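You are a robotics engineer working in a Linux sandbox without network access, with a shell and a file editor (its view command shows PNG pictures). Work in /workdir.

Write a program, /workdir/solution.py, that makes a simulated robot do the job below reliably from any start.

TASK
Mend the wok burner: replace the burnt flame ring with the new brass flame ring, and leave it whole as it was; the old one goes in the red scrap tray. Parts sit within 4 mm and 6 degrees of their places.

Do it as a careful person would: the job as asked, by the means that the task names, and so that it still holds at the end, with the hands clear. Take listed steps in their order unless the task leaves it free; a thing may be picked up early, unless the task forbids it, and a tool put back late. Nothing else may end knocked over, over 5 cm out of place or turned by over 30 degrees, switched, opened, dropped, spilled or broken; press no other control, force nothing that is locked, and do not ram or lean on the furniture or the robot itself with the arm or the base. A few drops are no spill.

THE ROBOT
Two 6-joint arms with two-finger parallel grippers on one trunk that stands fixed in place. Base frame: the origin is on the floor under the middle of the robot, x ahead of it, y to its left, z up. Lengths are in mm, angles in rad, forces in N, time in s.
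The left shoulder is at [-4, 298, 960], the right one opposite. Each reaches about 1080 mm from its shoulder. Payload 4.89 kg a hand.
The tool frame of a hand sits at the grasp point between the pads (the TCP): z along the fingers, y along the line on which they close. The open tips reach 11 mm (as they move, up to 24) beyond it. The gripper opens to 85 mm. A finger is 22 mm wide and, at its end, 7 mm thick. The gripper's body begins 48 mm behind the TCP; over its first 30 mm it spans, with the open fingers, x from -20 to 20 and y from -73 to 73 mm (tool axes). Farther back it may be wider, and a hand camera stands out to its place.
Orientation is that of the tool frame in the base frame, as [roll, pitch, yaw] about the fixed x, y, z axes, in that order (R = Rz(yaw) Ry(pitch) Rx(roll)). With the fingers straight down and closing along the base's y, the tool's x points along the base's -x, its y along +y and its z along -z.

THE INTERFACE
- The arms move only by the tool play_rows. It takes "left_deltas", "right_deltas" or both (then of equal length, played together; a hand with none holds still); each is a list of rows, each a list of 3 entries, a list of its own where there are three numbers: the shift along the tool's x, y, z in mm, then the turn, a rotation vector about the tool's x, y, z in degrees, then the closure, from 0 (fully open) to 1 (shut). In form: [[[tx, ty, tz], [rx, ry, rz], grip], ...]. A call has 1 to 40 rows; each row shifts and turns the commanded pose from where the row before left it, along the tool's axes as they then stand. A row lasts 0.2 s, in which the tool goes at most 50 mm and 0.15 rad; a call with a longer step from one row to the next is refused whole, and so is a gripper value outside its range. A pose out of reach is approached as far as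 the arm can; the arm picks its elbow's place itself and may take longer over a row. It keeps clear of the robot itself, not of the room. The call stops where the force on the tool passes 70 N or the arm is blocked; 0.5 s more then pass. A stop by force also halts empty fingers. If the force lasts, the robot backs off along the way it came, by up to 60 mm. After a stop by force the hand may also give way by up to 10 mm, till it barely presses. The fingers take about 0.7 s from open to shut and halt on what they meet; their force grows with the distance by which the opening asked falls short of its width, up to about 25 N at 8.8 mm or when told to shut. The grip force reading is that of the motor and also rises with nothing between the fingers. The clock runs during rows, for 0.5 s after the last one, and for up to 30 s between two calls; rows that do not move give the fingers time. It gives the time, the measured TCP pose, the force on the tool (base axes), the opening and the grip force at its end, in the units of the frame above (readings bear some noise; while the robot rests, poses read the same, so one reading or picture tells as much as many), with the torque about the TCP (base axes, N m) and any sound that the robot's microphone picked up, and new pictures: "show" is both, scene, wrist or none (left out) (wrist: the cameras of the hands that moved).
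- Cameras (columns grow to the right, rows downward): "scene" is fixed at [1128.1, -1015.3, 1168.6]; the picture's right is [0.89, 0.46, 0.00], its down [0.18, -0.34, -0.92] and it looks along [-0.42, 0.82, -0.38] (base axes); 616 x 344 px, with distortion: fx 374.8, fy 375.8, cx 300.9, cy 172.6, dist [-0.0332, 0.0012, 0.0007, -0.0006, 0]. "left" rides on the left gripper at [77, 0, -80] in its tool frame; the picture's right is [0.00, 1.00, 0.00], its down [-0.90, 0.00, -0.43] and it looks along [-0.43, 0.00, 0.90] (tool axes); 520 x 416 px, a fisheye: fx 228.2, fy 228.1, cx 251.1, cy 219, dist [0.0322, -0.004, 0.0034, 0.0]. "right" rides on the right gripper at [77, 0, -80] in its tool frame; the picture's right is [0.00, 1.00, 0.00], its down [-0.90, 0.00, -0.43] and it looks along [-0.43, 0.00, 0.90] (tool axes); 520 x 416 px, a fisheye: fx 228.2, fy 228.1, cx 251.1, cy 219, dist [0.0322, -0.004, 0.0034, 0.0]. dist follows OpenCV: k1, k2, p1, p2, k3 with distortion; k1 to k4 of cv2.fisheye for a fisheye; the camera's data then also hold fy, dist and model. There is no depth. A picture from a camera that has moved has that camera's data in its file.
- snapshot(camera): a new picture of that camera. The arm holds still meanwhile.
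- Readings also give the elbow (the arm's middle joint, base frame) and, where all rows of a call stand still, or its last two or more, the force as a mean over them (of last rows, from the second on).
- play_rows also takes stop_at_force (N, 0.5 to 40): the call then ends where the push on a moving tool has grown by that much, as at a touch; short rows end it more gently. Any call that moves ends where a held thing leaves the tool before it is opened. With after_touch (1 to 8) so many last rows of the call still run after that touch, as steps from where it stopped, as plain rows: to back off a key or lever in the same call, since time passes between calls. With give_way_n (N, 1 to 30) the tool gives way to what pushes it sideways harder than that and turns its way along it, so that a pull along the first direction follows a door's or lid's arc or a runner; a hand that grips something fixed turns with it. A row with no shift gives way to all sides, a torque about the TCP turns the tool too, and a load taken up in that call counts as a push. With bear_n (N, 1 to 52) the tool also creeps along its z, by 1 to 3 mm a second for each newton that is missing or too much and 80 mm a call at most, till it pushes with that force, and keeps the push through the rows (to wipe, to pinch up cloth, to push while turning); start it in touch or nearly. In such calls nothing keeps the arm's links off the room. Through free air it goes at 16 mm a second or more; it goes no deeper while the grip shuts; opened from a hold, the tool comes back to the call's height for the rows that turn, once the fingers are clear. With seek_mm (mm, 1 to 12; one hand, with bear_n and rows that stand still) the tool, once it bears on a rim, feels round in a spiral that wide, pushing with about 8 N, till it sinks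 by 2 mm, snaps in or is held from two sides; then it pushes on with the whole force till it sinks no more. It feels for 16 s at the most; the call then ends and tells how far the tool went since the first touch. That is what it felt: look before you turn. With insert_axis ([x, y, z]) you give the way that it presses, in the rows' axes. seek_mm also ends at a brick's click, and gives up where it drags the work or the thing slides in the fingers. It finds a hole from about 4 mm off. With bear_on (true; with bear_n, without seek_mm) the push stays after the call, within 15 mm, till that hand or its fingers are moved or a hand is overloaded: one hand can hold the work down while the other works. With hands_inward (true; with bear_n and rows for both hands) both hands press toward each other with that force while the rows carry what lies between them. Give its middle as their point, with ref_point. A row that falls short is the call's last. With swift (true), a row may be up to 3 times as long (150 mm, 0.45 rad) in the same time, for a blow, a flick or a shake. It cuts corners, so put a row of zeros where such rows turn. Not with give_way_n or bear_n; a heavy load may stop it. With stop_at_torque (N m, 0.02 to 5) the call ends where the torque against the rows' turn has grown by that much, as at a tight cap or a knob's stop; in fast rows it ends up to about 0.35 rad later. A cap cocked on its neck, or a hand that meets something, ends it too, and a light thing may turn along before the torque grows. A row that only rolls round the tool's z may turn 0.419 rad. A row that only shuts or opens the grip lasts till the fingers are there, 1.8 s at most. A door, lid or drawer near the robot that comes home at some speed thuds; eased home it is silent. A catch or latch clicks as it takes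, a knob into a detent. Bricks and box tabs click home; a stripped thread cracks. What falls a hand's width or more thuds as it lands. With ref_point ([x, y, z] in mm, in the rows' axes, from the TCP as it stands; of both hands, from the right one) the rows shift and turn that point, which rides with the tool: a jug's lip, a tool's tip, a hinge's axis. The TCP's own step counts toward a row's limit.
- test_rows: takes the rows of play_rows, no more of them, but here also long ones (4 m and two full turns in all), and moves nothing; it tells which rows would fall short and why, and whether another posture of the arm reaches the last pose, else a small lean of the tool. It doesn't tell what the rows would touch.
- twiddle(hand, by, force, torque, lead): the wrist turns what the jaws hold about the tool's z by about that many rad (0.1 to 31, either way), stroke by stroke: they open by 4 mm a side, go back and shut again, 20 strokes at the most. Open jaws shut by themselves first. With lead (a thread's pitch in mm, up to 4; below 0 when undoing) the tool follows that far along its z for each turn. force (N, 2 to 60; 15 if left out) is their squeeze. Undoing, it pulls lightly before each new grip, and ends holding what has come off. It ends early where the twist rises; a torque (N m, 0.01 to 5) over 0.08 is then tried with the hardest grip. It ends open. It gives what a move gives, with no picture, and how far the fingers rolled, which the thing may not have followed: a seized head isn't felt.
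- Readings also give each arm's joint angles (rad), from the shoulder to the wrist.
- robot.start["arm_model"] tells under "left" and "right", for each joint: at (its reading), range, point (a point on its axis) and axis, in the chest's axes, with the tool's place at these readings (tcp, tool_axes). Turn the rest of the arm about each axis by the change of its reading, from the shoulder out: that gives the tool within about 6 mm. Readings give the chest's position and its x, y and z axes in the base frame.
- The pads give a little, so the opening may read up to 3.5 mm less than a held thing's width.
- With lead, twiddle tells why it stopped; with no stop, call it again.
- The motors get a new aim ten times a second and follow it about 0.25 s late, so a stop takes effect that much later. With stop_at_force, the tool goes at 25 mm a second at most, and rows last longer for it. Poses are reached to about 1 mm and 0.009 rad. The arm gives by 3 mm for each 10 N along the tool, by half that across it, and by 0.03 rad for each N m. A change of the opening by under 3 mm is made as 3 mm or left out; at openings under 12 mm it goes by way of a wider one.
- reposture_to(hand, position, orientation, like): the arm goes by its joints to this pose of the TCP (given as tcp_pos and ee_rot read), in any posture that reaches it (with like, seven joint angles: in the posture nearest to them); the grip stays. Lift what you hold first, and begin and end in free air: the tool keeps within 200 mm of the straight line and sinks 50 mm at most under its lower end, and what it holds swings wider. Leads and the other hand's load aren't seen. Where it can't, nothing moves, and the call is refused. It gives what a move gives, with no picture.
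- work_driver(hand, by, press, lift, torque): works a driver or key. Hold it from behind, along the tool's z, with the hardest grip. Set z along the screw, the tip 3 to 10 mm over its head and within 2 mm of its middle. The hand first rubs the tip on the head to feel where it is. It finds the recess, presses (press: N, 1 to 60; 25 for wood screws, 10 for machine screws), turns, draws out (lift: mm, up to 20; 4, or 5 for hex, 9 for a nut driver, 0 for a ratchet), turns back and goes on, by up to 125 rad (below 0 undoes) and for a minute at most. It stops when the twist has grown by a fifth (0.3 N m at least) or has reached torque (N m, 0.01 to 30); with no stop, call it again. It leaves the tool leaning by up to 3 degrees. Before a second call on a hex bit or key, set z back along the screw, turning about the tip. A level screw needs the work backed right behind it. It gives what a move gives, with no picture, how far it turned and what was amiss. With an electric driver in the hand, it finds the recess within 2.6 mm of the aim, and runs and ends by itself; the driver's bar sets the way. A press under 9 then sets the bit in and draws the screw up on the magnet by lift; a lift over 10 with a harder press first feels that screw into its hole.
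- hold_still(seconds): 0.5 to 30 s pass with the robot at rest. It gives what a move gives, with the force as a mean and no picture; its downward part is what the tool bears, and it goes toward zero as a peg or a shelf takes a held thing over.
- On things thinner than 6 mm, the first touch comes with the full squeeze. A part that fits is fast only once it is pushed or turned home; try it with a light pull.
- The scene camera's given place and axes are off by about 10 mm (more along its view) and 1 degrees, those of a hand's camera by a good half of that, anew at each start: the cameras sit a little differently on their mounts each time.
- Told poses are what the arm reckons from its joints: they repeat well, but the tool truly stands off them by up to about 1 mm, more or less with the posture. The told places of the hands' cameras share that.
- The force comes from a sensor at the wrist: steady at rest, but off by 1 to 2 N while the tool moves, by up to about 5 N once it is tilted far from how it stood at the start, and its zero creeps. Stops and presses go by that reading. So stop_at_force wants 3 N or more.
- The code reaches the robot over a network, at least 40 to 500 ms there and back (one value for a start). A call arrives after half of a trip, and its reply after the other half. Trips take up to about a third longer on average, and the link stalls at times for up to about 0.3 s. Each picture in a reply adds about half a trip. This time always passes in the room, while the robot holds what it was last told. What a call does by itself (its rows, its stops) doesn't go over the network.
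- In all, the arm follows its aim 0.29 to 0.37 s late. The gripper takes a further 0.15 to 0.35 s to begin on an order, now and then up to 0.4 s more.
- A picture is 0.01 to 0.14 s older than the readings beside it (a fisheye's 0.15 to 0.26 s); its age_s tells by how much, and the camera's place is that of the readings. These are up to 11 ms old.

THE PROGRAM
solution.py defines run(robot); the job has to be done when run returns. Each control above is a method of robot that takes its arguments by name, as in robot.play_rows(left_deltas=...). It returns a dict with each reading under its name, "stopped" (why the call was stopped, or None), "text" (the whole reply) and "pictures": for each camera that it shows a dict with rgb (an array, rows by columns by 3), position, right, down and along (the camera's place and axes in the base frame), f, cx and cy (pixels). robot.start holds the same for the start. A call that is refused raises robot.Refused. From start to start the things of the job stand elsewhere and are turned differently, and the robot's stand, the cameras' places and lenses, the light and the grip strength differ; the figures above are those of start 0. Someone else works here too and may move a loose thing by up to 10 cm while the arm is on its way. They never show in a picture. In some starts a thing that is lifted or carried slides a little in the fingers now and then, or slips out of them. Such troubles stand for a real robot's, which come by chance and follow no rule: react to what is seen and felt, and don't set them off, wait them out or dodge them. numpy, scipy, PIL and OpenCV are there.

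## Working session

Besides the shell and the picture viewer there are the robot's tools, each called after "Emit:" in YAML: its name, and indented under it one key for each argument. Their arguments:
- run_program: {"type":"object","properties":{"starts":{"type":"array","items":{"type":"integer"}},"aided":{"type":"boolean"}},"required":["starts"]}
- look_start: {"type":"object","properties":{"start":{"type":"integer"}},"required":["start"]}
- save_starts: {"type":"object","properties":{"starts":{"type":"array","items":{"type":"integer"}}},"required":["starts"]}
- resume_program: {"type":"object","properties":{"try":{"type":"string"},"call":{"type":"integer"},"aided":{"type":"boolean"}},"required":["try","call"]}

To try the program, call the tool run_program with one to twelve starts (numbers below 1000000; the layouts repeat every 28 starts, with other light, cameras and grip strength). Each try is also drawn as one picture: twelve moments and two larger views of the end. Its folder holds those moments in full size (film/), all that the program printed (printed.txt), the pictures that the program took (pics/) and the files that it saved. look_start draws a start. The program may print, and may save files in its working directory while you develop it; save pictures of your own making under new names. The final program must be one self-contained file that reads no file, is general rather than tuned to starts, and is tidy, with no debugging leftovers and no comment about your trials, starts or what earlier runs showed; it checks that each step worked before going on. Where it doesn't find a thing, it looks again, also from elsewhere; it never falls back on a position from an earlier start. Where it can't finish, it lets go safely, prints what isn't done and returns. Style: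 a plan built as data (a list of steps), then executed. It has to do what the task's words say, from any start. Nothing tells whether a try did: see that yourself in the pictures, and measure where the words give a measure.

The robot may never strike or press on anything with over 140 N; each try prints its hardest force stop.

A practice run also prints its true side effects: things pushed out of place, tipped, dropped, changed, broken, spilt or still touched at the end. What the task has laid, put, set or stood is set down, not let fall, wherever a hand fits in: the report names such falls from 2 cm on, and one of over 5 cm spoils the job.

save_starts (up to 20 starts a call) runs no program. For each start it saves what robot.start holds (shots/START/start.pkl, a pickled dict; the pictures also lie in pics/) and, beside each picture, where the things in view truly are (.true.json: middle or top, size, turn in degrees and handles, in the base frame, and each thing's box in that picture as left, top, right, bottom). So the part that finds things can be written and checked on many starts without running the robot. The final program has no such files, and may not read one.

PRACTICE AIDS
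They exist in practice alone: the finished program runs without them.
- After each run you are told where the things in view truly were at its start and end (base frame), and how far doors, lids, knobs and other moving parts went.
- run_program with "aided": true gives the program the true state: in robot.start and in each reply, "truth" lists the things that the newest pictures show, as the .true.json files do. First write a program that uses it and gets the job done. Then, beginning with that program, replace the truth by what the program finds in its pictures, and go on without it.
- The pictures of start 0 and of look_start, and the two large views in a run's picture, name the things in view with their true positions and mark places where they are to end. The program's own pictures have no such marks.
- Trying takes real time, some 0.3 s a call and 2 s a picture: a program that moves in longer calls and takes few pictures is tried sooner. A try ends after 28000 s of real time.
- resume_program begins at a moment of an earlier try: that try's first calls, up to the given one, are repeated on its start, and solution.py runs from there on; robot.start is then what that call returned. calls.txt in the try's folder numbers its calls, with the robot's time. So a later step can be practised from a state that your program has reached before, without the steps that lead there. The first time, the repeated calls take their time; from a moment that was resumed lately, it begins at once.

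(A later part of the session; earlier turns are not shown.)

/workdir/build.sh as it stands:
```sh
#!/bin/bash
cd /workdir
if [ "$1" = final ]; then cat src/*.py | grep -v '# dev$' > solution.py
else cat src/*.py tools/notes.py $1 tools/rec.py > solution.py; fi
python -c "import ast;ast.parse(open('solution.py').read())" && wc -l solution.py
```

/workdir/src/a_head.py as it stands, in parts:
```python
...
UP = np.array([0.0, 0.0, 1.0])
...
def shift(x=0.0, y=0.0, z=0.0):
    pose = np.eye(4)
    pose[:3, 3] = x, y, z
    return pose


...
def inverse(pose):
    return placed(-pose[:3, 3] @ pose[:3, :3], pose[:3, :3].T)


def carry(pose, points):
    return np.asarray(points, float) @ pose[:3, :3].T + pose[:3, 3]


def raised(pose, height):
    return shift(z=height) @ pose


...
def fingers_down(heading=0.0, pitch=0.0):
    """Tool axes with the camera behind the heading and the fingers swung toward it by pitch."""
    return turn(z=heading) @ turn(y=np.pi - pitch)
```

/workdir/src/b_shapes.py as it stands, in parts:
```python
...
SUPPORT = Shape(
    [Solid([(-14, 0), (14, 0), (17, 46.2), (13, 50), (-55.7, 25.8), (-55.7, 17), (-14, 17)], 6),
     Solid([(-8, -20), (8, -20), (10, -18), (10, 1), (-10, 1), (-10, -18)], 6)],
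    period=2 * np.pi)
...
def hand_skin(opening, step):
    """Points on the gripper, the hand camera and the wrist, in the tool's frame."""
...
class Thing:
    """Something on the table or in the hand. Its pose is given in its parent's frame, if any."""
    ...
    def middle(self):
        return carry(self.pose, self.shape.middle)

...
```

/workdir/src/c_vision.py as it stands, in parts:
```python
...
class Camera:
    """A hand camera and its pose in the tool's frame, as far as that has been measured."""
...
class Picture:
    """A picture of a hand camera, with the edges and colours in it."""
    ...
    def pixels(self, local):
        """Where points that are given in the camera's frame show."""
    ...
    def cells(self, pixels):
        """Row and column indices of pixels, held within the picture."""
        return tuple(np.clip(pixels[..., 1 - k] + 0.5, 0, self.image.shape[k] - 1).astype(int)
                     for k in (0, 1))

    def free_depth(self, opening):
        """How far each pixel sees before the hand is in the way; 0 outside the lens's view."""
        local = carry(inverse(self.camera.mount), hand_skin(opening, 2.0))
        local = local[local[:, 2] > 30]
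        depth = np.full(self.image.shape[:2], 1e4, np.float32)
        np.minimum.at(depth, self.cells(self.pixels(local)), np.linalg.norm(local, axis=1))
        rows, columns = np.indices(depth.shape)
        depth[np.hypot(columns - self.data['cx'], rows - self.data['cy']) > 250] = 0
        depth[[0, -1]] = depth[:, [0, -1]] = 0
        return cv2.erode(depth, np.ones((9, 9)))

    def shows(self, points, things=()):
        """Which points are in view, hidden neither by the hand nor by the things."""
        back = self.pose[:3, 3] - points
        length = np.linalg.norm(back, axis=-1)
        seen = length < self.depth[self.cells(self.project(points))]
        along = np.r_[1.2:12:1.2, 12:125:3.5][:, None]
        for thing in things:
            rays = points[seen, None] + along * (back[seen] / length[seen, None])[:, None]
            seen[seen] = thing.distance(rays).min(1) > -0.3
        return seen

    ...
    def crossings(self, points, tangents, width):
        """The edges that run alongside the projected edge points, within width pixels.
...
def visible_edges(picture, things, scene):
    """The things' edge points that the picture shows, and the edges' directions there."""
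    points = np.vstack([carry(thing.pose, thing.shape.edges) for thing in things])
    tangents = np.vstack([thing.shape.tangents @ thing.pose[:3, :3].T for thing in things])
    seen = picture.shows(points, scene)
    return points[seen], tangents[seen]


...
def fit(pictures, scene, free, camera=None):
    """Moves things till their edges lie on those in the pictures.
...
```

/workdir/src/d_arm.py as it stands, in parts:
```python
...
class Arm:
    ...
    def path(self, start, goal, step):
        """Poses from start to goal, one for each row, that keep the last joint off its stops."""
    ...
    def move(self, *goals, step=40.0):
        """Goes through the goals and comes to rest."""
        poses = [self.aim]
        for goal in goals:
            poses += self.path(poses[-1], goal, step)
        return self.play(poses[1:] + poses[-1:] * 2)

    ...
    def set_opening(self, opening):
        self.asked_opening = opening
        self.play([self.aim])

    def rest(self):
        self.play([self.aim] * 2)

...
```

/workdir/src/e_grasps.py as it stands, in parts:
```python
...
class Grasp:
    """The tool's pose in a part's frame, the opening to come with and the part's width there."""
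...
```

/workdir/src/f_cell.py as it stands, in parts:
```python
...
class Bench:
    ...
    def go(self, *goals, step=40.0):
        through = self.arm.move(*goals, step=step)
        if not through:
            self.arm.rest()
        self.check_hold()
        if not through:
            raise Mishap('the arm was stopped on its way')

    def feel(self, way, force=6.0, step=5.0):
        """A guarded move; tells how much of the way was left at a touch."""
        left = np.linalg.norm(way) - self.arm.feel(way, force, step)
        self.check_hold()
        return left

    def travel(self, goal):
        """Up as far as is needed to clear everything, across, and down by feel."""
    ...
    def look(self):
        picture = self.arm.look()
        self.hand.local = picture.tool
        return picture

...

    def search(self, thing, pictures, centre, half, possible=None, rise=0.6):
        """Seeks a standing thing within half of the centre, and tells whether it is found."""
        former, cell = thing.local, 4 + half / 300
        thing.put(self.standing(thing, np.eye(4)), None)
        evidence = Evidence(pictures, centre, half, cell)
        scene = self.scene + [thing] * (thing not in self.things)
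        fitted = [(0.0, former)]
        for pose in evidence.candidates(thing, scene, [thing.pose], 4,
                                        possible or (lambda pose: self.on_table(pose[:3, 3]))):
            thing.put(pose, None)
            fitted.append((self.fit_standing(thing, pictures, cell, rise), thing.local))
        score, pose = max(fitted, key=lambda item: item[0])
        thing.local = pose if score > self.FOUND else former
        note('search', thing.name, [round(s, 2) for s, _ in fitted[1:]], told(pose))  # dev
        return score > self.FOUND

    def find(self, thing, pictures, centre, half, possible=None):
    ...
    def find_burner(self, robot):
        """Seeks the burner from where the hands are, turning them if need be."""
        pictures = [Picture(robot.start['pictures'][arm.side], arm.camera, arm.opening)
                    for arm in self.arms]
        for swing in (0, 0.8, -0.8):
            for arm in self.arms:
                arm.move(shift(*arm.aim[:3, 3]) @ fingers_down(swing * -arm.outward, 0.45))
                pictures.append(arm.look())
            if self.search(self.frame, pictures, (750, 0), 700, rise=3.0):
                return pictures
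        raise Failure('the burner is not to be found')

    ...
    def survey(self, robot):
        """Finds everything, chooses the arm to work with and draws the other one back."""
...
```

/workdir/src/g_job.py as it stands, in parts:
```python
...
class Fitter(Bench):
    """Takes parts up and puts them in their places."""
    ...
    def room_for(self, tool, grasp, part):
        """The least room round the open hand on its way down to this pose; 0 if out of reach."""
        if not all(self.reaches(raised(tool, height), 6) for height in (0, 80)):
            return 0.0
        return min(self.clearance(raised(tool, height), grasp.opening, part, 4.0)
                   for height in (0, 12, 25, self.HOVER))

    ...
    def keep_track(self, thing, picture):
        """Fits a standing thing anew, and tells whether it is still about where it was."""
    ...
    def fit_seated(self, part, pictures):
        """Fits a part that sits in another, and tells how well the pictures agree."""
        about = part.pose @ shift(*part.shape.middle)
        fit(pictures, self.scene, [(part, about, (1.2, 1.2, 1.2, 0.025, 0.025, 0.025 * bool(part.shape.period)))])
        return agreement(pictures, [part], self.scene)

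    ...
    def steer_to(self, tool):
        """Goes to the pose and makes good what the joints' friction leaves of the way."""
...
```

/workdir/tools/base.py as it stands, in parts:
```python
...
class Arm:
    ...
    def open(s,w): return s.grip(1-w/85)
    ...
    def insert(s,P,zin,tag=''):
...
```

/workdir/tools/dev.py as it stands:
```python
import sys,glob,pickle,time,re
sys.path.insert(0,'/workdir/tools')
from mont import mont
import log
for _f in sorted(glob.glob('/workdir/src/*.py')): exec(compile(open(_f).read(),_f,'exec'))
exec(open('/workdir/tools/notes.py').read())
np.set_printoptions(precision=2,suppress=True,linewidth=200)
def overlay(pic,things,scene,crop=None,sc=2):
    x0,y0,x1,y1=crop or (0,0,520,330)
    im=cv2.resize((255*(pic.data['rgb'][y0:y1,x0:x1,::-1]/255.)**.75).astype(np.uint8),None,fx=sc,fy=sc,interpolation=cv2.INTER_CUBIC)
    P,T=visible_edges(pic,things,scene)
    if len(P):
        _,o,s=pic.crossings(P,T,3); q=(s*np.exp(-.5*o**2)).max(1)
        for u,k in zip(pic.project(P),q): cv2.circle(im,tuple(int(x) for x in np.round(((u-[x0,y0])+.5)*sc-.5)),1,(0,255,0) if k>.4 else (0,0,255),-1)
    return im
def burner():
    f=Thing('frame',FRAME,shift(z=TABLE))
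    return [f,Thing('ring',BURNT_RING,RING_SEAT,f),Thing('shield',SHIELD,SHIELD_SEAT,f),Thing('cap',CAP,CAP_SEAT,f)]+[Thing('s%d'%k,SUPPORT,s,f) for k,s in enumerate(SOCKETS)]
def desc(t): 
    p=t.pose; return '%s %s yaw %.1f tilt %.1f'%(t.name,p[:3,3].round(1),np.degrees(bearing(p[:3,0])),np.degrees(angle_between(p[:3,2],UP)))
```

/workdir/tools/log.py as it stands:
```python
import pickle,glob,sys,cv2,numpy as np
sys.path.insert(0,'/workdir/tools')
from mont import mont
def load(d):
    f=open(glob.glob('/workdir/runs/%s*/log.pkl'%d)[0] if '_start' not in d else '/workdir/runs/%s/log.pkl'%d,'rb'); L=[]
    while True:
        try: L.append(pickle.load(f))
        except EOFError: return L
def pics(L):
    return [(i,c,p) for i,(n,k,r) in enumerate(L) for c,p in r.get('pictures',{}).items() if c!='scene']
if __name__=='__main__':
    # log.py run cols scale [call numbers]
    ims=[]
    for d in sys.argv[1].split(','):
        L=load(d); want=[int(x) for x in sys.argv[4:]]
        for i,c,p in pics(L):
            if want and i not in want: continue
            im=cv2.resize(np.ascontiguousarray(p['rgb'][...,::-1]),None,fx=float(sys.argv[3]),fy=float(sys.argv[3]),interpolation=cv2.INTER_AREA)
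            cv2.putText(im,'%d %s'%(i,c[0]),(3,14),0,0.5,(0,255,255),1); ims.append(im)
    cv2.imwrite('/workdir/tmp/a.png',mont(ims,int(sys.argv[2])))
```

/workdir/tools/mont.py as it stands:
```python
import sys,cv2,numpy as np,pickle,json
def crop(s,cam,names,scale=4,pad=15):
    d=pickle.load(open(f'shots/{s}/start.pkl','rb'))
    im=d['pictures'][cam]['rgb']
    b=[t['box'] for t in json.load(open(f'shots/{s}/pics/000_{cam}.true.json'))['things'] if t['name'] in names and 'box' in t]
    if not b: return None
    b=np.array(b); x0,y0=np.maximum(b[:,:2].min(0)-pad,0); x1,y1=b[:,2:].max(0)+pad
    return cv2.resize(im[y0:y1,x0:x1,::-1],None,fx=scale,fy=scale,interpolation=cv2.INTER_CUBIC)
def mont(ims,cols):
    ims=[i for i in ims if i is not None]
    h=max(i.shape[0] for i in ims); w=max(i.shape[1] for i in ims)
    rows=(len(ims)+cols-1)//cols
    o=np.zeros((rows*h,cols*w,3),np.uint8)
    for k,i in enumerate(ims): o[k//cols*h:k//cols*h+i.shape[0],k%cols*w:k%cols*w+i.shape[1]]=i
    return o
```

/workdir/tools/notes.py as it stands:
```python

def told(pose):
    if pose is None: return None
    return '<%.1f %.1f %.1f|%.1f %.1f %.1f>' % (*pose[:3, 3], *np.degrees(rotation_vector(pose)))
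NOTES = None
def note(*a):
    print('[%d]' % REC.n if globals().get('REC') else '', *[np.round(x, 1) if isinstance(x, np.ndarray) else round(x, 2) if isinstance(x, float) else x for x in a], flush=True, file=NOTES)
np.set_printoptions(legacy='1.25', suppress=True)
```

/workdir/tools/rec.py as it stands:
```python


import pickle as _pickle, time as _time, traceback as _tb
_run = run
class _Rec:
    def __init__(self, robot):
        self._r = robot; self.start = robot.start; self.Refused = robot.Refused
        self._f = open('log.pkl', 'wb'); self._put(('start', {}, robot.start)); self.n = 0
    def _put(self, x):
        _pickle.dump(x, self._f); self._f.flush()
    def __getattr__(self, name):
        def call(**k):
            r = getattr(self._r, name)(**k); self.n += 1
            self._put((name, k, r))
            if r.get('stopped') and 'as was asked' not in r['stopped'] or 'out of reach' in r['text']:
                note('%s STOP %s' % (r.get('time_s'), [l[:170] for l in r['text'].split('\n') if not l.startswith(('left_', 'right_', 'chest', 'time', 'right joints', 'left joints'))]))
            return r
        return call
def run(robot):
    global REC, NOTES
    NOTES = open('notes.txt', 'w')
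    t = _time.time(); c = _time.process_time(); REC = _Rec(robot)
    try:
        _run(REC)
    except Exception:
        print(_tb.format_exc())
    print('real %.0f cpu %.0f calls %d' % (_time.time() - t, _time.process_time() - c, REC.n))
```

```bash
cd /workdir && python - <<'E'
import re
p='src/f_cell.py'; s=open(p).read()
s=s.replace("def search(self, thing, pictures, centre, half, possible=None, rise=0.6):","def search(self, thing, pictures, centre, half, possible=None, rise=0.6, needed=FOUND):")
s=s.replace("thing.local = pose if score > self.FOUND else former","thing.local = pose if score > needed else former").replace("        return score > self.FOUND\n","        return score > needed\n")
s=s.replace("(750, 0), 700, rise=3.0):","(750, 0), 700, rise=3.0, needed=0.33):")
open(p,'w').write(s)
E
cat > tmp/x1.py <<'E'

def run(robot):
    f = Fitter(robot); f.survey(robot); arm = f.arm
    rng = np.random.default_rng(int(f.frame.middle[0]*10))
    D = []
    for part in f.supports:
        for trial in range(4):
            for _ in range(50):
                heading = np.pi if rng.random() < 0.8 else 0
                pitch = rng.normal() * 0.25 * (trial > 0)
                dz = [0, rng.uniform(2, 7), rng.uniform(5, 15), rng.uniform(12, 24)][trial]
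                pose = shift(x=rng.normal() * 2 * (trial > 0), z=33 + dz) @ fingers_down(heading, pitch)
                g = Grasp(pose, 34, 12.0, 0, ())
                if f.room_for(part.pose @ pose, g, part) > 1.5: break
            else: continue
            arm.asked_opening = 34
            f.travel(raised(part.pose @ pose, 45)); p = f.look(); f.keep_track(f.frame, p); f.fit_seated(part, [p])
            tool = part.pose @ pose
            f.go(raised(tool, 35), step=10.0); f.feel(-35 * UP); arm.rest(); arm.set_opening(0)
            ref = f.look(); held = inverse(ref.tool) @ part.pose; tool = ref.tool
            arm.move(raised(tool, 40), step=10); pics = []
            for dy in (0, 15, -15):
                arm.move(raised(tool, 40) @ shift(y=dy)); pics.append(f.look().data)
            D.append(dict(ref=ref.data, pics=pics, held=held, mount=arm.camera.mount, opening=arm.opening, heading=heading, pitch=pitch, dz=dz))
            _pickle.dump(D, open('held.pkl', 'wb'))
            f.steer_to(raised(tool, 24)); f.feel(-26 * UP, 5.0, 1.3)
            short = arm.aim[2, 3] - tool[2, 3]; note(part.name, trial, pitch, dz, 'short', short)
            if short > 8: return
            arm.set_opening(34); f.go(raised(arm.aim, 45), step=12.0)
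E
./build.sh tmp/x1.py
```

```text
1321 solution.py
```

Emit:
run_program:
  starts: [2,11,13,14,16,17]

```text
start 2: the program ran to its end; ended at 377 s after 239 calls; force stops 0; side effects: none; picture: runs/017_start2/film.png
truly, at the start (base frame, mm): wok burner frame middle [858.0, -231.0, 782.0], turned -34.0 degrees; wind shield middle [863.0, -223.0, 821.0], turned -34.0 degrees; brass flame ring middle [617.0, -133.0, 751.0], turned 160.0 degrees; burner cap middle [863.0, -223.0, 826.0], turned -34.0 degrees; pan support middle [911.0, -154.0, 840.0], turned 56.0 degrees; pan support middle [779.0, -217.0, 840.0], turned 176.0 degrees; pan support middle [900.0, -299.0, 840.0], turned -64.0 degrees; burnt flame ring middle [863.0, -223.0, 811.0], turned -34.0 degrees; red scrap tray top [1041.0, -444.0, 744.0], turned -26.0 degrees; slotted block middle [700.0, 7.0, 753.0], turned -45.0 degrees
truly, at the end (base frame, mm): wok burner frame middle [858.0, -231.0, 782.0], turned -34.0 degrees; wind shield middle [863.0, -223.0, 821.0], turned -34.0 degrees; brass flame ring middle [617.0, -133.0, 751.0], turned 160.0 degrees; burner cap middle [863.0, -223.0, 826.0], turned -34.0 degrees; pan support middle [911.0, -154.0, 840.0], turned 57.0 degrees; pan support middle [779.0, -217.0, 840.0], turned 174.0 degrees; pan support middle [901.0, -299.0, 840.0], turned -66.0 degrees; burnt flame ring middle [863.0, -223.0, 811.0], turned -34.0 degrees; red scrap tray top [1041.0, -444.0, 744.0], turned -26.0 degrees; red scrap tray middle [1041.0, -444.0, 751.0], turned -26.0 degrees; leaflet middle [1089.0, 5.0, 873.0], turned -51.0 degrees; slotted block middle [700.0, 7.0, 753.0], turned -45.0 degrees
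real 478 cpu 18 calls 239

start 11: the program ran to its end; ended at 477 s after 271 calls; force stops 0; side effects: none; picture: runs/017_start11/film.png
truly, at the start (base frame, mm): wok burner frame middle [800.0, 250.0, 782.0], turned -7.0 degrees; wind shield middle [801.0, 259.0, 821.0], turned -7.0 degrees; brass flame ring middle [580.0, 178.0, 751.0], turned 30.0 degrees; burner cap middle [801.0, 259.0, 826.0], turned -7.0 degrees; pan support middle [811.0, 342.0, 840.0], turned 83.0 degrees; pan support middle [723.0, 225.0, 840.0], turned -157.0 degrees; pan support middle [869.0, 208.0, 840.0], turned -37.0 degrees; burnt flame ring middle [801.0, 259.0, 811.0], turned -7.0 degrees; red scrap tray top [1047.0, 198.0, 744.0], turned 6.0 degrees; slotted block middle [540.0, 350.0, 753.0], turned 0.0 degrees; leaflet middle [926.0, 553.0, 873.0], turned 10.0 degrees
truly, at the end (base frame, mm): wok burner frame middle [800.0, 250.0, 782.0], turned -7.0 degrees; wind shield middle [801.0, 259.0, 821.0], turned -7.0 degrees; brass flame ring middle [580.0, 178.0, 751.0], turned 30.0 degrees; burner cap middle [801.0, 259.0, 826.0], turned -7.0 degrees; pan support middle [811.0, 342.0, 840.0], turned 85.0 degrees; pan support middle [723.0, 225.0, 840.0], turned -155.0 degrees; pan support middle [869.0, 209.0, 840.0], turned -37.0 degrees; burnt flame ring middle [801.0, 259.0, 811.0], turned -7.0 degrees; red scrap tray top [1047.0, 198.0, 744.0], turned 6.0 degrees; red scrap tray middle [1047.0, 198.0, 751.0], turned 6.0 degrees; leaflet middle [926.0, 553.0, 873.0], turned 10.0 degrees; slotted block middle [540.0, 350.0, 753.0], turned 0.0 degrees
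real 613 cpu 29 calls 271

start 13: the program ran to its end; ended at 437 s after 251 calls; force stops 0; side effects: none; picture: runs/017_start13/film.png
truly, at the start (base frame, mm): wok burner frame middle [775.0, -349.0, 782.0], turned -35.0 degrees; wind shield middle [780.0, -341.0, 821.0], turned -35.0 degrees; brass flame ring middle [497.0, -202.0, 751.0], turned 93.0 degrees; burner cap middle [780.0, -341.0, 826.0], turned -35.0 degrees; pan support middle [828.0, -272.0, 840.0], turned 55.0 degrees; pan support middle [696.0, -334.0, 840.0], turned 175.0 degrees; pan support middle [816.0, -418.0, 840.0], turned -65.0 degrees; burnt flame ring middle [780.0, -341.0, 811.0], turned -35.0 degrees; red scrap tray top [905.0, -618.0, 744.0], turned -58.0 degrees; slotted block middle [629.0, -134.0, 753.0], turned -45.0 degrees
truly, at the end (base frame, mm): wok burner frame middle [775.0, -349.0, 782.0], turned -35.0 degrees; wind shield middle [780.0, -341.0, 821.0], turned -35.0 degrees; brass flame ring middle [497.0, -202.0, 751.0], turned 93.0 degrees; burner cap middle [780.0, -341.0, 826.0], turned -35.0 degrees; pan support middle [829.0, -272.0, 840.0], turned 56.0 degrees; pan support middle [695.0, -335.0, 840.0], turned 174.0 degrees; pan support middle [816.0, -417.0, 840.0], turned -66.0 degrees; burnt flame ring middle [780.0, -341.0, 811.0], turned -35.0 degrees; red scrap tray top [905.0, -618.0, 744.0], turned -58.0 degrees; red scrap tray middle [905.0, -618.0, 751.0], turned -58.0 degrees; leaflet middle [1060.0, -145.0, 873.0], turned -47.0 degrees; slotted block middle [629.0, -134.0, 753.0], turned -45.0 degrees
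real 568 cpu 19 calls 251

start 14: the program ran to its end; ended at 260 s after 174 calls; force stops 0; side effects: burner support1 is still touched; picture: runs/017_start14/film.png
truly, at the start (base frame, mm): wok burner frame middle [772.0, -349.0, 782.0], turned -37.0 degrees; wind shield middle [778.0, -342.0, 821.0], turned -37.0 degrees; brass flame ring middle [541.0, -274.0, 751.0], turned -61.0 degrees; burner cap middle [778.0, -342.0, 826.0], turned -37.0 degrees; pan support middle [829.0, -274.0, 840.0], turned 53.0 degrees; pan support middle [694.0, -331.0, 840.0], turned 173.0 degrees; pan support middle [810.0, -419.0, 840.0], turned -67.0 degrees; burnt flame ring middle [778.0, -342.0, 811.0], turned -37.0 degrees; red scrap tray top [947.0, -578.0, 744.0], turned -12.0 degrees; slotted block middle [629.0, -134.0, 753.0], turned -45.0 degrees
truly, at the end (base frame, mm): wok burner frame middle [772.0, -349.0, 782.0], turned -37.0 degrees; wind shield middle [778.0, -342.0, 821.0], turned -37.0 degrees; brass flame ring middle [541.0, -274.0, 751.0], turned -61.0 degrees; burner cap middle [778.0, -342.0, 826.0], turned -37.0 degrees; pan support middle [829.0, -274.0, 840.0], turned 52.0 degrees; pan support middle [693.0, -331.0, 857.0], turned 171.0 degrees; pan support middle [810.0, -419.0, 840.0], turned -67.0 degrees; burnt flame ring middle [778.0, -342.0, 811.0], turned -37.0 degrees; red scrap tray top [947.0, -578.0, 744.0], turned -12.0 degrees; slotted block middle [629.0, -134.0, 753.0], turned -45.0 degrees; red scrap tray middle [947.0, -578.0, 751.0], turned -12.0 degrees; leaflet middle [1073.0, -191.0, 873.0], turned -54.0 degrees
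real 380 cpu 17 calls 174

start 16: the program ran to its end; ended at 172 s after 90 calls; force stops 0; side effects: burner support0 is still touched; picture: runs/017_start16/film.png
truly, at the start (base frame, mm): wok burner frame middle [789.0, 314.0, 782.0], turned -4.0 degrees; wind shield middle [789.0, 323.0, 821.0], turned -4.0 degrees; brass flame ring middle [451.0, 230.0, 751.0], turned -146.0 degrees; burner cap middle [789.0, 323.0, 826.0], turned -4.0 degrees; pan support middle [795.0, 408.0, 840.0], turned 86.0 degrees; pan support middle [713.0, 286.0, 840.0], turned -154.0 degrees; pan support middle [859.0, 276.0, 840.0], turned -34.0 degrees; burnt flame ring middle [789.0, 323.0, 811.0], turned -4.0 degrees; red scrap tray top [1041.0, 272.0, 744.0], turned -11.0 degrees; slotted block middle [490.0, 400.0, 753.0], turned 0.0 degrees; leaflet middle [874.0, 641.0, 873.0], turned -18.0 degrees
truly, at the end (base frame, mm): wok burner frame middle [789.0, 314.0, 782.0], turned -4.0 degrees; wind shield middle [789.0, 323.0, 821.0], turned -4.0 degrees; brass flame ring middle [451.0, 230.0, 751.0], turned -146.0 degrees; burner cap middle [789.0, 323.0, 826.0], turned -4.0 degrees; pan support middle [795.0, 408.0, 840.0], turned 85.0 degrees; pan support middle [713.0, 286.0, 840.0], turned -154.0 degrees; pan support middle [859.0, 276.0, 840.0], turned -34.0 degrees; burnt flame ring middle [789.0, 323.0, 811.0], turned -4.0 degrees; red scrap tray top [1041.0, 272.0, 744.0], turned -11.0 degrees; leaflet middle [874.0, 641.0, 873.0], turned -18.0 degrees; red scrap tray middle [1041.0, 272.0, 751.0], turned -11.0 degrees; slotted block middle [490.0, 400.0, 753.0], turned 0.0 degrees
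real 254 cpu 16 calls 90

start 17: the program ran to its end; ended at 126 s after 73 calls; force stops 0; side effects: burner support0 is still touched; picture: runs/017_start17/film.png
truly, at the start (base frame, mm): wok burner frame middle [808.0, -269.0, 782.0], turned -61.0 degrees; wind shield middle [816.0, -265.0, 821.0], turned -61.0 degrees; brass flame ring middle [635.0, -112.0, 751.0], turned -54.0 degrees; burner cap middle [816.0, -265.0, 826.0], turned -61.0 degrees; pan support middle [890.0, -223.0, 840.0], turned 29.0 degrees; pan support middle [743.0, -221.0, 840.0], turned 149.0 degrees; pan support middle [815.0, -349.0, 840.0], turned -91.0 degrees; burnt flame ring middle [816.0, -265.0, 811.0], turned -61.0 degrees; red scrap tray top [1064.0, -389.0, 744.0], turned -53.0 degrees; slotted block middle [700.0, 7.0, 753.0], turned -45.0 degrees
truly, at the end (base frame, mm): wok burner frame middle [808.0, -269.0, 782.0], turned -61.0 degrees; wind shield middle [816.0, -265.0, 821.0], turned -61.0 degrees; brass flame ring middle [635.0, -112.0, 751.0], turned -54.0 degrees; burner cap middle [816.0, -265.0, 826.0], turned -61.0 degrees; pan support middle [891.0, -224.0, 856.0], turned 30.0 degrees; pan support middle [743.0, -221.0, 840.0], turned 149.0 degrees; pan support middle [815.0, -349.0, 840.0], turned -91.0 degrees; burnt flame ring middle [816.0, -265.0, 811.0], turned -61.0 degrees; red scrap tray top [1064.0, -389.0, 744.0], turned -53.0 degrees; leaflet middle [1013.0, 16.0, 873.0], turned -44.0 degrees; red scrap tray middle [1064.0, -389.0, 751.0], turned -53.0 degrees; slotted block middle [700.0, 7.0, 753.0], turned -45.0 degrees
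real 185 cpu 15 calls 73
```

```bash
cd /workdir && for s in 14 16 17; do grep -v -E "search|mount|track" runs/017_start$s/notes.txt | tail -3 | cut -c1-120; done; python - <<'E'
import sys; sys.path.insert(0,'tools')
from dev import *
ims=[]
for s in (2,11,13,14,16,17):
    D=pickle.load(open('runs/017_start%d/held.pkl'%s,'rb'))
    print(s,len(D))
    if s in (14,16,17):
        d=D[-1]
        for data in [d['ref']]+d['pics']:
            p=Picture(data,Camera(d['mount']),d['opening']); t=Thing('s',SUPPORT,p.tool@d['held'])
            ims.append(overlay(p,[t],[t],crop=(225,160,280,385),sc=3))
cv2.imwrite('tmp/a.png',np.hstack(ims))
E
```

```text
[172]    steer [0.4 1.1 0. ]
[173]    steer [-0.3 -0.1  0. ]
[174] pan support 2 3 -0.12 18.21 short 21.31
[88]    steer [ 0.7 -0.6 -0. ]
[89]    steer [ 0.4 -0.3 -0. ]
[90] pan support 1 3 0.09 12.61 short 25.87
[71]    steer [ 0.6 -0.3  0. ]
[72]    steer [-0.1  0.3 -0. ]
[73] pan support 1 2 -0.47 8.4 short 15.83
2 11
11 12
13 12
14 8
16 4
17 3
```

View /workdir/tmp/a.png

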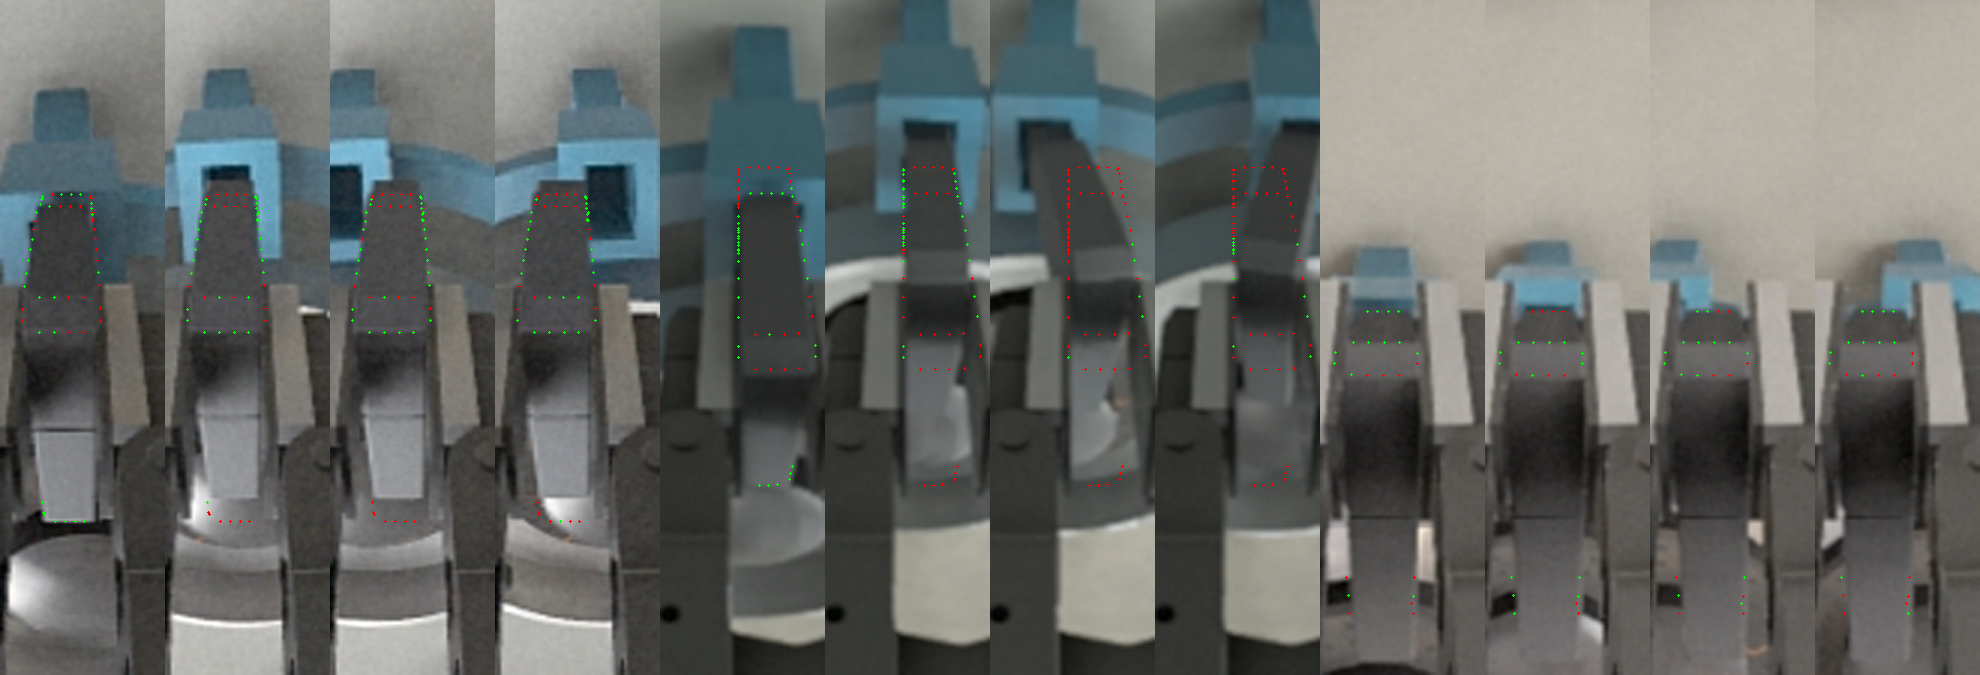

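```bash
cd /workdir && python - <<'E'
import sys; sys.path.insert(0,'tools')
from dev import *
ims=[]
for s,k in ((2,0),(11,0),(13,1),(16,0)):
    d=pickle.load(open('runs/017_start%d/held.pkl'%s,'rb'))[k]
    p=Picture(d['pics'][1],Camera(d['mount']),d['opening'])
    x0,y0,x1,y1=190,190,320,416; sc=3.5
    im=cv2.resize((255*(p.data['rgb'][y0:y1,x0:x1,::-1]/255.)**.6).astype(np.uint8),None,fx=sc,fy=sc,interpolation=cv2.INTER_CUBIC)
    m=cv2.resize((p.depth[y0:y1,x0:x1]>1000).astype(np.uint8),None,fx=sc,fy=sc,interpolation=cv2.INTER_NEAREST)
    im[(m-cv2.erode(m,np.ones((3,3))))>0]=(0,255,0); ims.append(im)
cv2.imwrite('tmp/a.png',np.hstack(ims))
E
```

```text
(no output)
```

View /workdir/tmp/a.png

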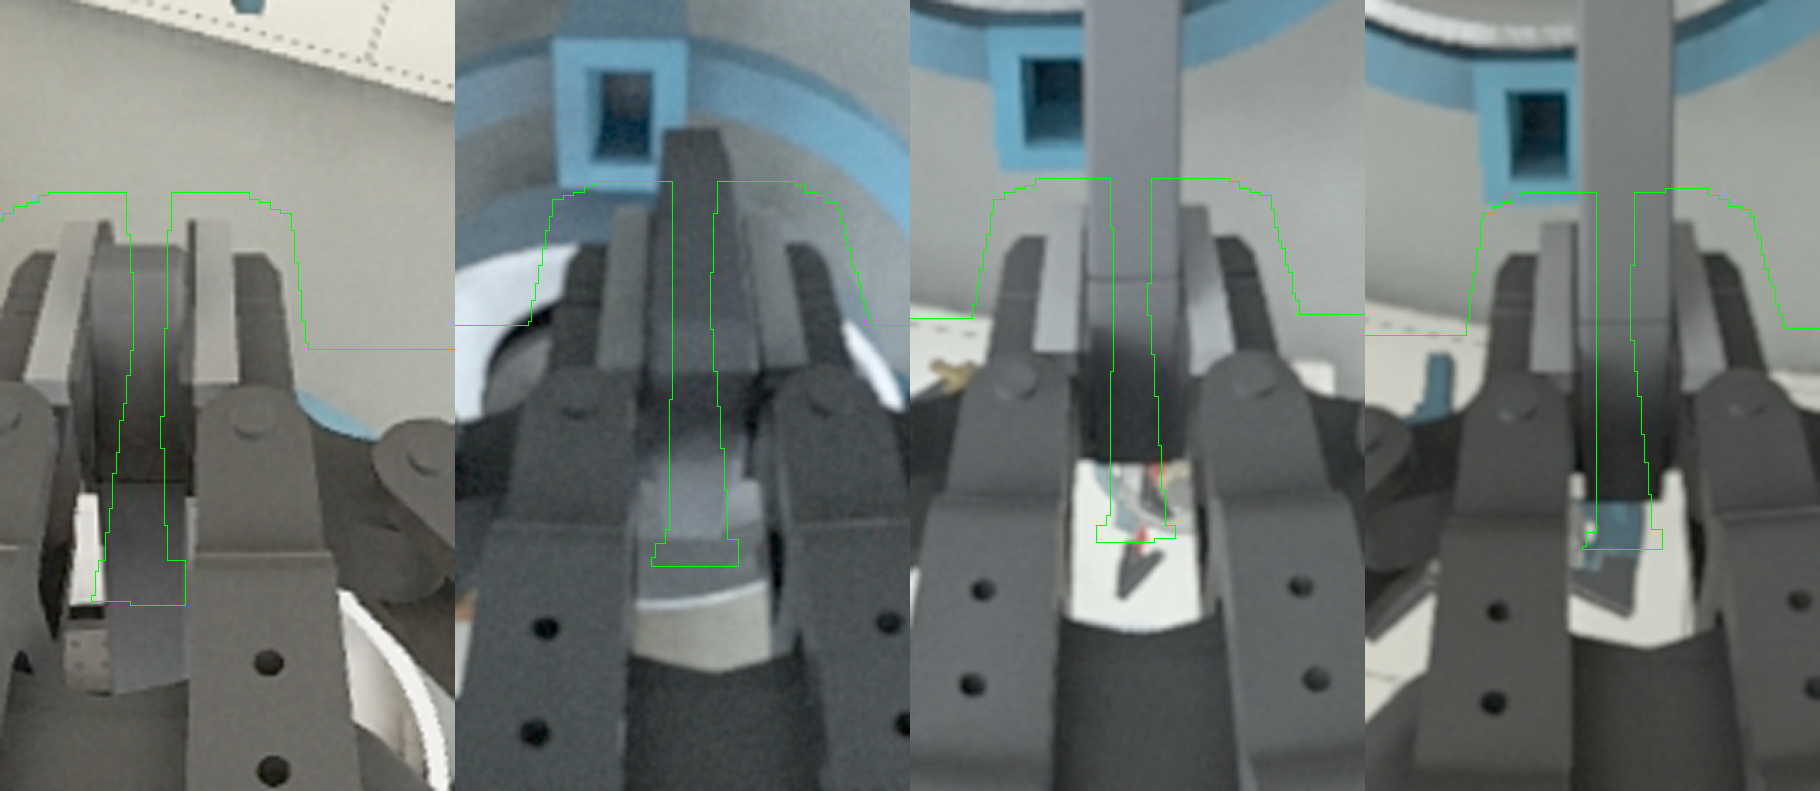

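```bash
cd /workdir && python - <<'E'
p='src/c_vision.py'; s=open(p).read()
old=s[s.index("        local = carry(inverse(self.camera.mount), hand_skin(opening, 2.0))"):s.index("    def shows(")]
new='''        hand = hand_skin(opening, 2.0)
        palm = (abs(hand[:, 1]) < opening / 2 + 1) & (hand[:, 2] > -56) & (hand[:, 2] < -47)
        local = carry(inverse(self.camera.mount), hand[~palm])
        local = local[local[:, 2] > 30]
        depth = np.full(self.image.shape[:2], 1e4, np.float32)
        np.minimum.at(depth, self.cells(self.pixels(local)), np.linalg.norm(local, axis=1))
        depth = cv2.dilate(cv2.erode(depth, np.ones((9, 9))), np.ones((7, 7)))
        rows, columns = np.indices(depth.shape)
        depth[np.hypot(columns - self.data['cx'], rows - self.data['cy']) > 246] = 0
        depth[:5] = depth[-5:] = depth[:, :5] = depth[:, -5:] = 0
        return depth

'''
s=s.replace(old,new); open(p,'w').write(s)
E
cat > tmp/h1.py <<'E'
import sys; sys.path.insert(0,'tools')
from dev import *
import copy
DS=[(s,k,d) for s in (2,11,13,14,16,17) for k,d in enumerate(pickle.load(open('runs/017_start%d/held.pkl'%s,'rb')))]
def still(data,d):
    p=Picture(data,Camera(d['mount']),d['opening']); g=-p.tool[2,:3].copy(); p.tool=np.eye(4); return p,g
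def marks(pics,t):
    P,T=visible_edges(pics[0],[t],[t])
    if not len(P): return np.zeros((len(pics),0)),T
    Q=[]
    for p in pics:
        _,o,s=p.crossings(P,T,3); Q.append((s*np.exp(-.5*o**2)).max(1))
    return np.array(Q),T
if __name__=='__main__':
    ims=[]
    for s,k,d in DS:
        pics=[still(x,d)[0] for x in d['pics'][1:]]
        t=Thing('s',SUPPORT,d['held']); fit(pics,[t],[(t,np.eye(4),(1.2,.4,1.2,.004,.03,.004))])
        Q,T=marks(pics,t); tr=abs(T[:,1])>.9
        peg=carry(t.pose,(0,0,-20))-carry(d['held'],(0,0,-20))
        print(s,k,'h%.0f p%.2f dz%.0f'%(d['heading'],d['pitch'],d['dz']),told(t.pose@inverse(d['held'])),peg.round(1),'trans %d %.2f long %d %.2f'%(tr.sum(),Q[:,tr].mean(),(~tr).sum(),Q[:,~tr].mean()))
        if s in (2,13): ims.append(overlay(pics[0],[t],[t],crop=(228,150,278,390),sc=2))
    cv2.imwrite('tmp/a.png',mont(ims,12))
E
python tmp/h1.py
```

```text
2 0 h3 p-0.78 dz6 <-0.4 0.2 0.3|-0.0 0.1 0.0> [-0.3  0.2  0.4] trans 8 0.85 long 17 0.68
2 1 h0 p0.20 dz6 <-0.6 0.1 -0.6|-0.0 -0.8 -0.0> [-1.7  0.2 -1.2] trans 0 nan long 13 0.12
2 2 h3 p-0.71 dz19 <-0.0 0.5 -0.4|0.0 -0.1 -0.1> [-0.1  0.6 -0.5] trans 12 0.76 long 14 0.75
2 3 h3 p0.00 dz0 <-0.4 0.0 0.2|-0.0 -0.1 -0.2> [-0.5  0.   0.2] trans 20 0.58 long 46 0.69
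2 4 h3 p0.33 dz5 <-0.3 0.8 0.2|0.3 0.3 0.1> [-0.1  0.5  0.1] trans 19 0.53 long 59 0.71
2 5 h3 p-0.02 dz5 <-0.5 -0.0 0.6|0.4 0.2 0.0> [-0.3 -0.5  0.6] trans 19 0.67 long 50 0.64
2 6 h3 p-0.14 dz23 <-1.0 -0.0 0.9|0.3 -0.3 -0.0> [-1.4 -0.4  0.8] trans 19 0.52 long 35 0.71
2 7 h0 p0.00 dz0 <0.2 1.1 -0.2|-0.2 1.1 0.0> [ 1.2  1.3 -0.2] trans 12 0.89 long 53 0.67
2 8 h0 p0.32 dz5 <-0.0 1.8 -0.3|-0.2 -0.1 0.2> [-0.1  2.1 -0.3] trans 12 0.81 long 62 0.74
2 9 h3 p0.01 dz8 <-0.2 -0.1 -0.2|-0.1 -0.1 -0.2> [-0.4  0.  -0.2] trans 19 0.61 long 51 0.64
2 10 h3 p-0.13 dz24 <-0.1 0.4 -0.4|-0.2 0.4 0.0> [ 0.4  0.7 -0.3] trans 19 0.65 long 49 0.55
11 0 h3 p0.00 dz0 <-0.4 -0.1 0.9|-0.5 -0.5 -0.3> [-0.9  0.3  0.9] trans 20 0.64 long 48 0.55
11 1 h3 p0.20 dz5 <-1.6 0.8 1.2|-0.1 -0.5 0.3> [-2.1  0.9  1.3] trans 20 0.43 long 49 0.71
11 2 h3 p0.49 dz7 <-0.4 0.7 0.9|-0.1 -0.2 0.1> [-0.6  0.9  0.9] trans 20 0.70 long 40 0.60
11 3 h3 p-0.22 dz14 <0.1 0.4 -0.1|0.2 0.3 0.1> [0.5 0.2 0. ] trans 20 0.65 long 51 0.60
11 4 h3 p-0.00 dz0 <-0.4 -0.8 0.4|-0.2 -0.2 -0.1> [-0.5 -0.6  0.4] trans 20 0.55 long 50 0.52
11 5 h3 p-0.15 dz3 <1.1 -0.6 -0.6|-0.2 0.9 -0.2> [ 1.9 -0.4 -0.5] trans 20 0.40 long 50 0.58
11 6 h0 p-0.22 dz15 <-1.8 -0.2 -1.2|0.0 -0.9 0.0> [-2.8 -0.2 -1.5] trans 16 0.78 long 27 0.56
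11 7 h0 p-0.14 dz14 <-2.8 0.1 -1.2|0.1 -2.9 -0.3> [-6.   0.  -1.7] trans 16 0.86 long 41 0.47
11 8 h3 p0.00 dz0 <-1.3 0.4 0.9|-0.2 -0.4 -0.0> [-1.7  0.6  0.9] trans 20 0.72 long 48 0.58
11 9 h3 p-0.25 dz5 <1.1 -0.4 -0.8|-0.1 1.4 -0.4> [ 2.4 -0.2 -0.5] trans 20 0.58 long 46 0.52
11 10 h3 p-0.42 dz13 <-0.2 -0.6 -0.1|0.1 0.4 -0.3> [ 0.2 -0.5  0.1] trans 16 0.68 long 28 0.58
11 11 h0 p0.32 dz15 <-0.1 0.4 0.3|0.0 0.7 0.0> [ 0.7  0.4 -0. ] trans 12 0.85 long 25 0.69
13 0 h3 p0.00 dz0 <-1.2 -0.2 0.6|-0.1 0.5 0.0> [-0.7 -0.1  0.6] trans 20 0.61 long 47 0.55
13 1 h0 p0.03 dz5 <0.4 0.1 0.1|-0.0 -1.7 0.1> [-1.3  0.1  0.2] trans 12 0.98 long 25 0.76
13 2 h3 p-0.19 dz8 <-0.2 0.2 -0.6|0.3 0.8 0.2> [ 0.7 -0.1 -0.5] trans 20 0.53 long 46 0.65
13 3 h3 p0.11 dz13 <-0.7 0.3 0.2|-0.0 0.3 -0.1> [-0.4  0.2  0.2] trans 20 0.55 long 48 0.50
13 4 h3 p-0.00 dz0 <-0.4 0.2 0.2|0.0 -0.1 0.5> [-0.5  0.2  0.2] trans 20 0.49 long 46 0.42
13 5 h3 p0.44 dz5 <-0.6 0.0 0.5|-0.3 0.2 0.1> [-0.4  0.4  0.4] trans 20 0.74 long 35 0.54
13 6 h3 p-0.20 dz15 <0.1 -0.3 0.1|-0.0 0.4 0.4> [ 0.5 -0.3  0.2] trans 20 0.69 long 41 0.55
13 7 h3 p0.05 dz15 <-0.9 -0.3 1.2|-0.3 0.1 0.3> [-0.7  0.   1.2] trans 20 0.54 long 46 0.49
13 8 h0 p0.00 dz0 <0.4 -0.9 -1.7|0.0 -0.0 -0.2> [ 0.4 -0.9 -1.7] trans 12 0.82 long 25 0.70
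13 9 h0 p-0.03 dz7 <-0.4 0.1 -2.1|0.0 -0.6 -0.0> [-0.9  0.1 -2.1] trans 16 0.90 long 24 0.87
13 10 h3 p-0.26 dz15 <1.1 -0.6 -1.6|0.1 2.4 0.3> [ 3.8 -0.9 -0.9] trans 20 0.77 long 42 0.49
13 11 h3 p-0.02 dz16 <-0.0 -0.9 -1.0|0.3 -0.1 0.2> [-0.2 -1.3 -1. ] trans 20 0.72 long 49 0.50
14 0 h3 p-0.00 dz0 <-0.9 -0.6 1.3|0.4 -0.3 0.0> [-1.2 -1.   1.3] trans 20 0.51 long 47 0.58
14 1 h3 p0.13 dz7 <-1.1 -0.3 0.9|0.4 0.0 -0.2> [-1.1 -0.7  0.9] trans 20 0.52 long 48 0.68
14 2 h3 p-0.14 dz7 <-1.3 -0.4 0.3|0.4 -0.1 -0.1> [-1.3 -0.8  0.3] trans 20 0.62 long 46 0.59
14 3 h3 p0.07 dz19 <-0.9 0.0 1.0|0.3 -0.2 -0.5> [-1.1 -0.4  1. ] trans 20 0.56 long 48 0.68
14 4 h3 p-0.00 dz0 <-1.0 -1.3 0.7|-0.4 1.2 0.1> [ 0.1 -1.   0.7] trans 20 0.64 long 51 0.62
14 5 h3 p-0.03 dz3 <-0.6 0.0 0.0|-0.4 0.1 0.1> [-0.5  0.4  0. ] trans 20 0.37 long 50 0.53
14 6 h3 p0.31 dz7 <-1.0 -0.0 0.8|0.1 0.3 -0.3> [-0.7 -0.2  0.7] trans 20 0.28 long 47 0.56
14 7 h3 p-0.12 dz18 <-0.0 -0.1 0.6|-0.1 3.0 -0.1> [3.7 0.  0.9] trans 20 0.45 long 45 0.68
16 0 h0 p0.00 dz0 <-0.1 0.6 -0.1|-0.2 -1.2 0.1> [-1.2  0.7 -0.1] trans 12 0.92 long 50 0.81
16 1 h3 p0.32 dz6 <-1.0 -0.4 0.2|0.0 0.4 -0.0> [-0.6 -0.4  0.1] trans 20 0.55 long 59 0.66
16 2 h3 p0.15 dz14 <-0.9 -0.8 -0.2|0.3 0.1 -0.2> [-0.8 -1.2 -0.2] trans 20 0.69 long 62 0.68
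16 3 h3 p0.09 dz13 <0.7 0.5 0.9|-0.1 0.5 0.0> [1.3 0.6 0.8] trans 20 0.20 long 59 0.20
17 0 h3 p0.00 dz0 <-0.3 -0.9 0.7|-0.0 -0.4 -0.4> [-0.6 -0.8  0.7] trans 20 0.70 long 53 0.61
17 1 h3 p-0.26 dz5 <0.9 0.5 -0.7|0.2 0.7 0.1> [ 1.6  0.2 -0.5] trans 20 0.65 long 41 0.64
17 2 h3 p-0.47 dz8 <0.3 0.6 -0.6|0.0 1.1 -0.2> [ 1.3  0.7 -0. ] trans 16 0.69 long 25 0.57/workdir/tmp/h1.py:21: RuntimeWarning: Mean of empty slice.
  print(s,k,'h%.0f p%.2f dz%.0f'%(d['heading'],d['pitch'],d['dz']),told(t.pose@inverse(d['held'])),peg.round(1),'trans %d %.2f long %d %.2f'%(tr.sum(),Q[:,tr].mean(),(~tr).sum(),Q[:,~tr].mean()))
numpy/_core/_methods.py:144: RuntimeWarning: invalid value encountered in scalar divide
  ret = ret.dtype.type(ret / rcount)
```

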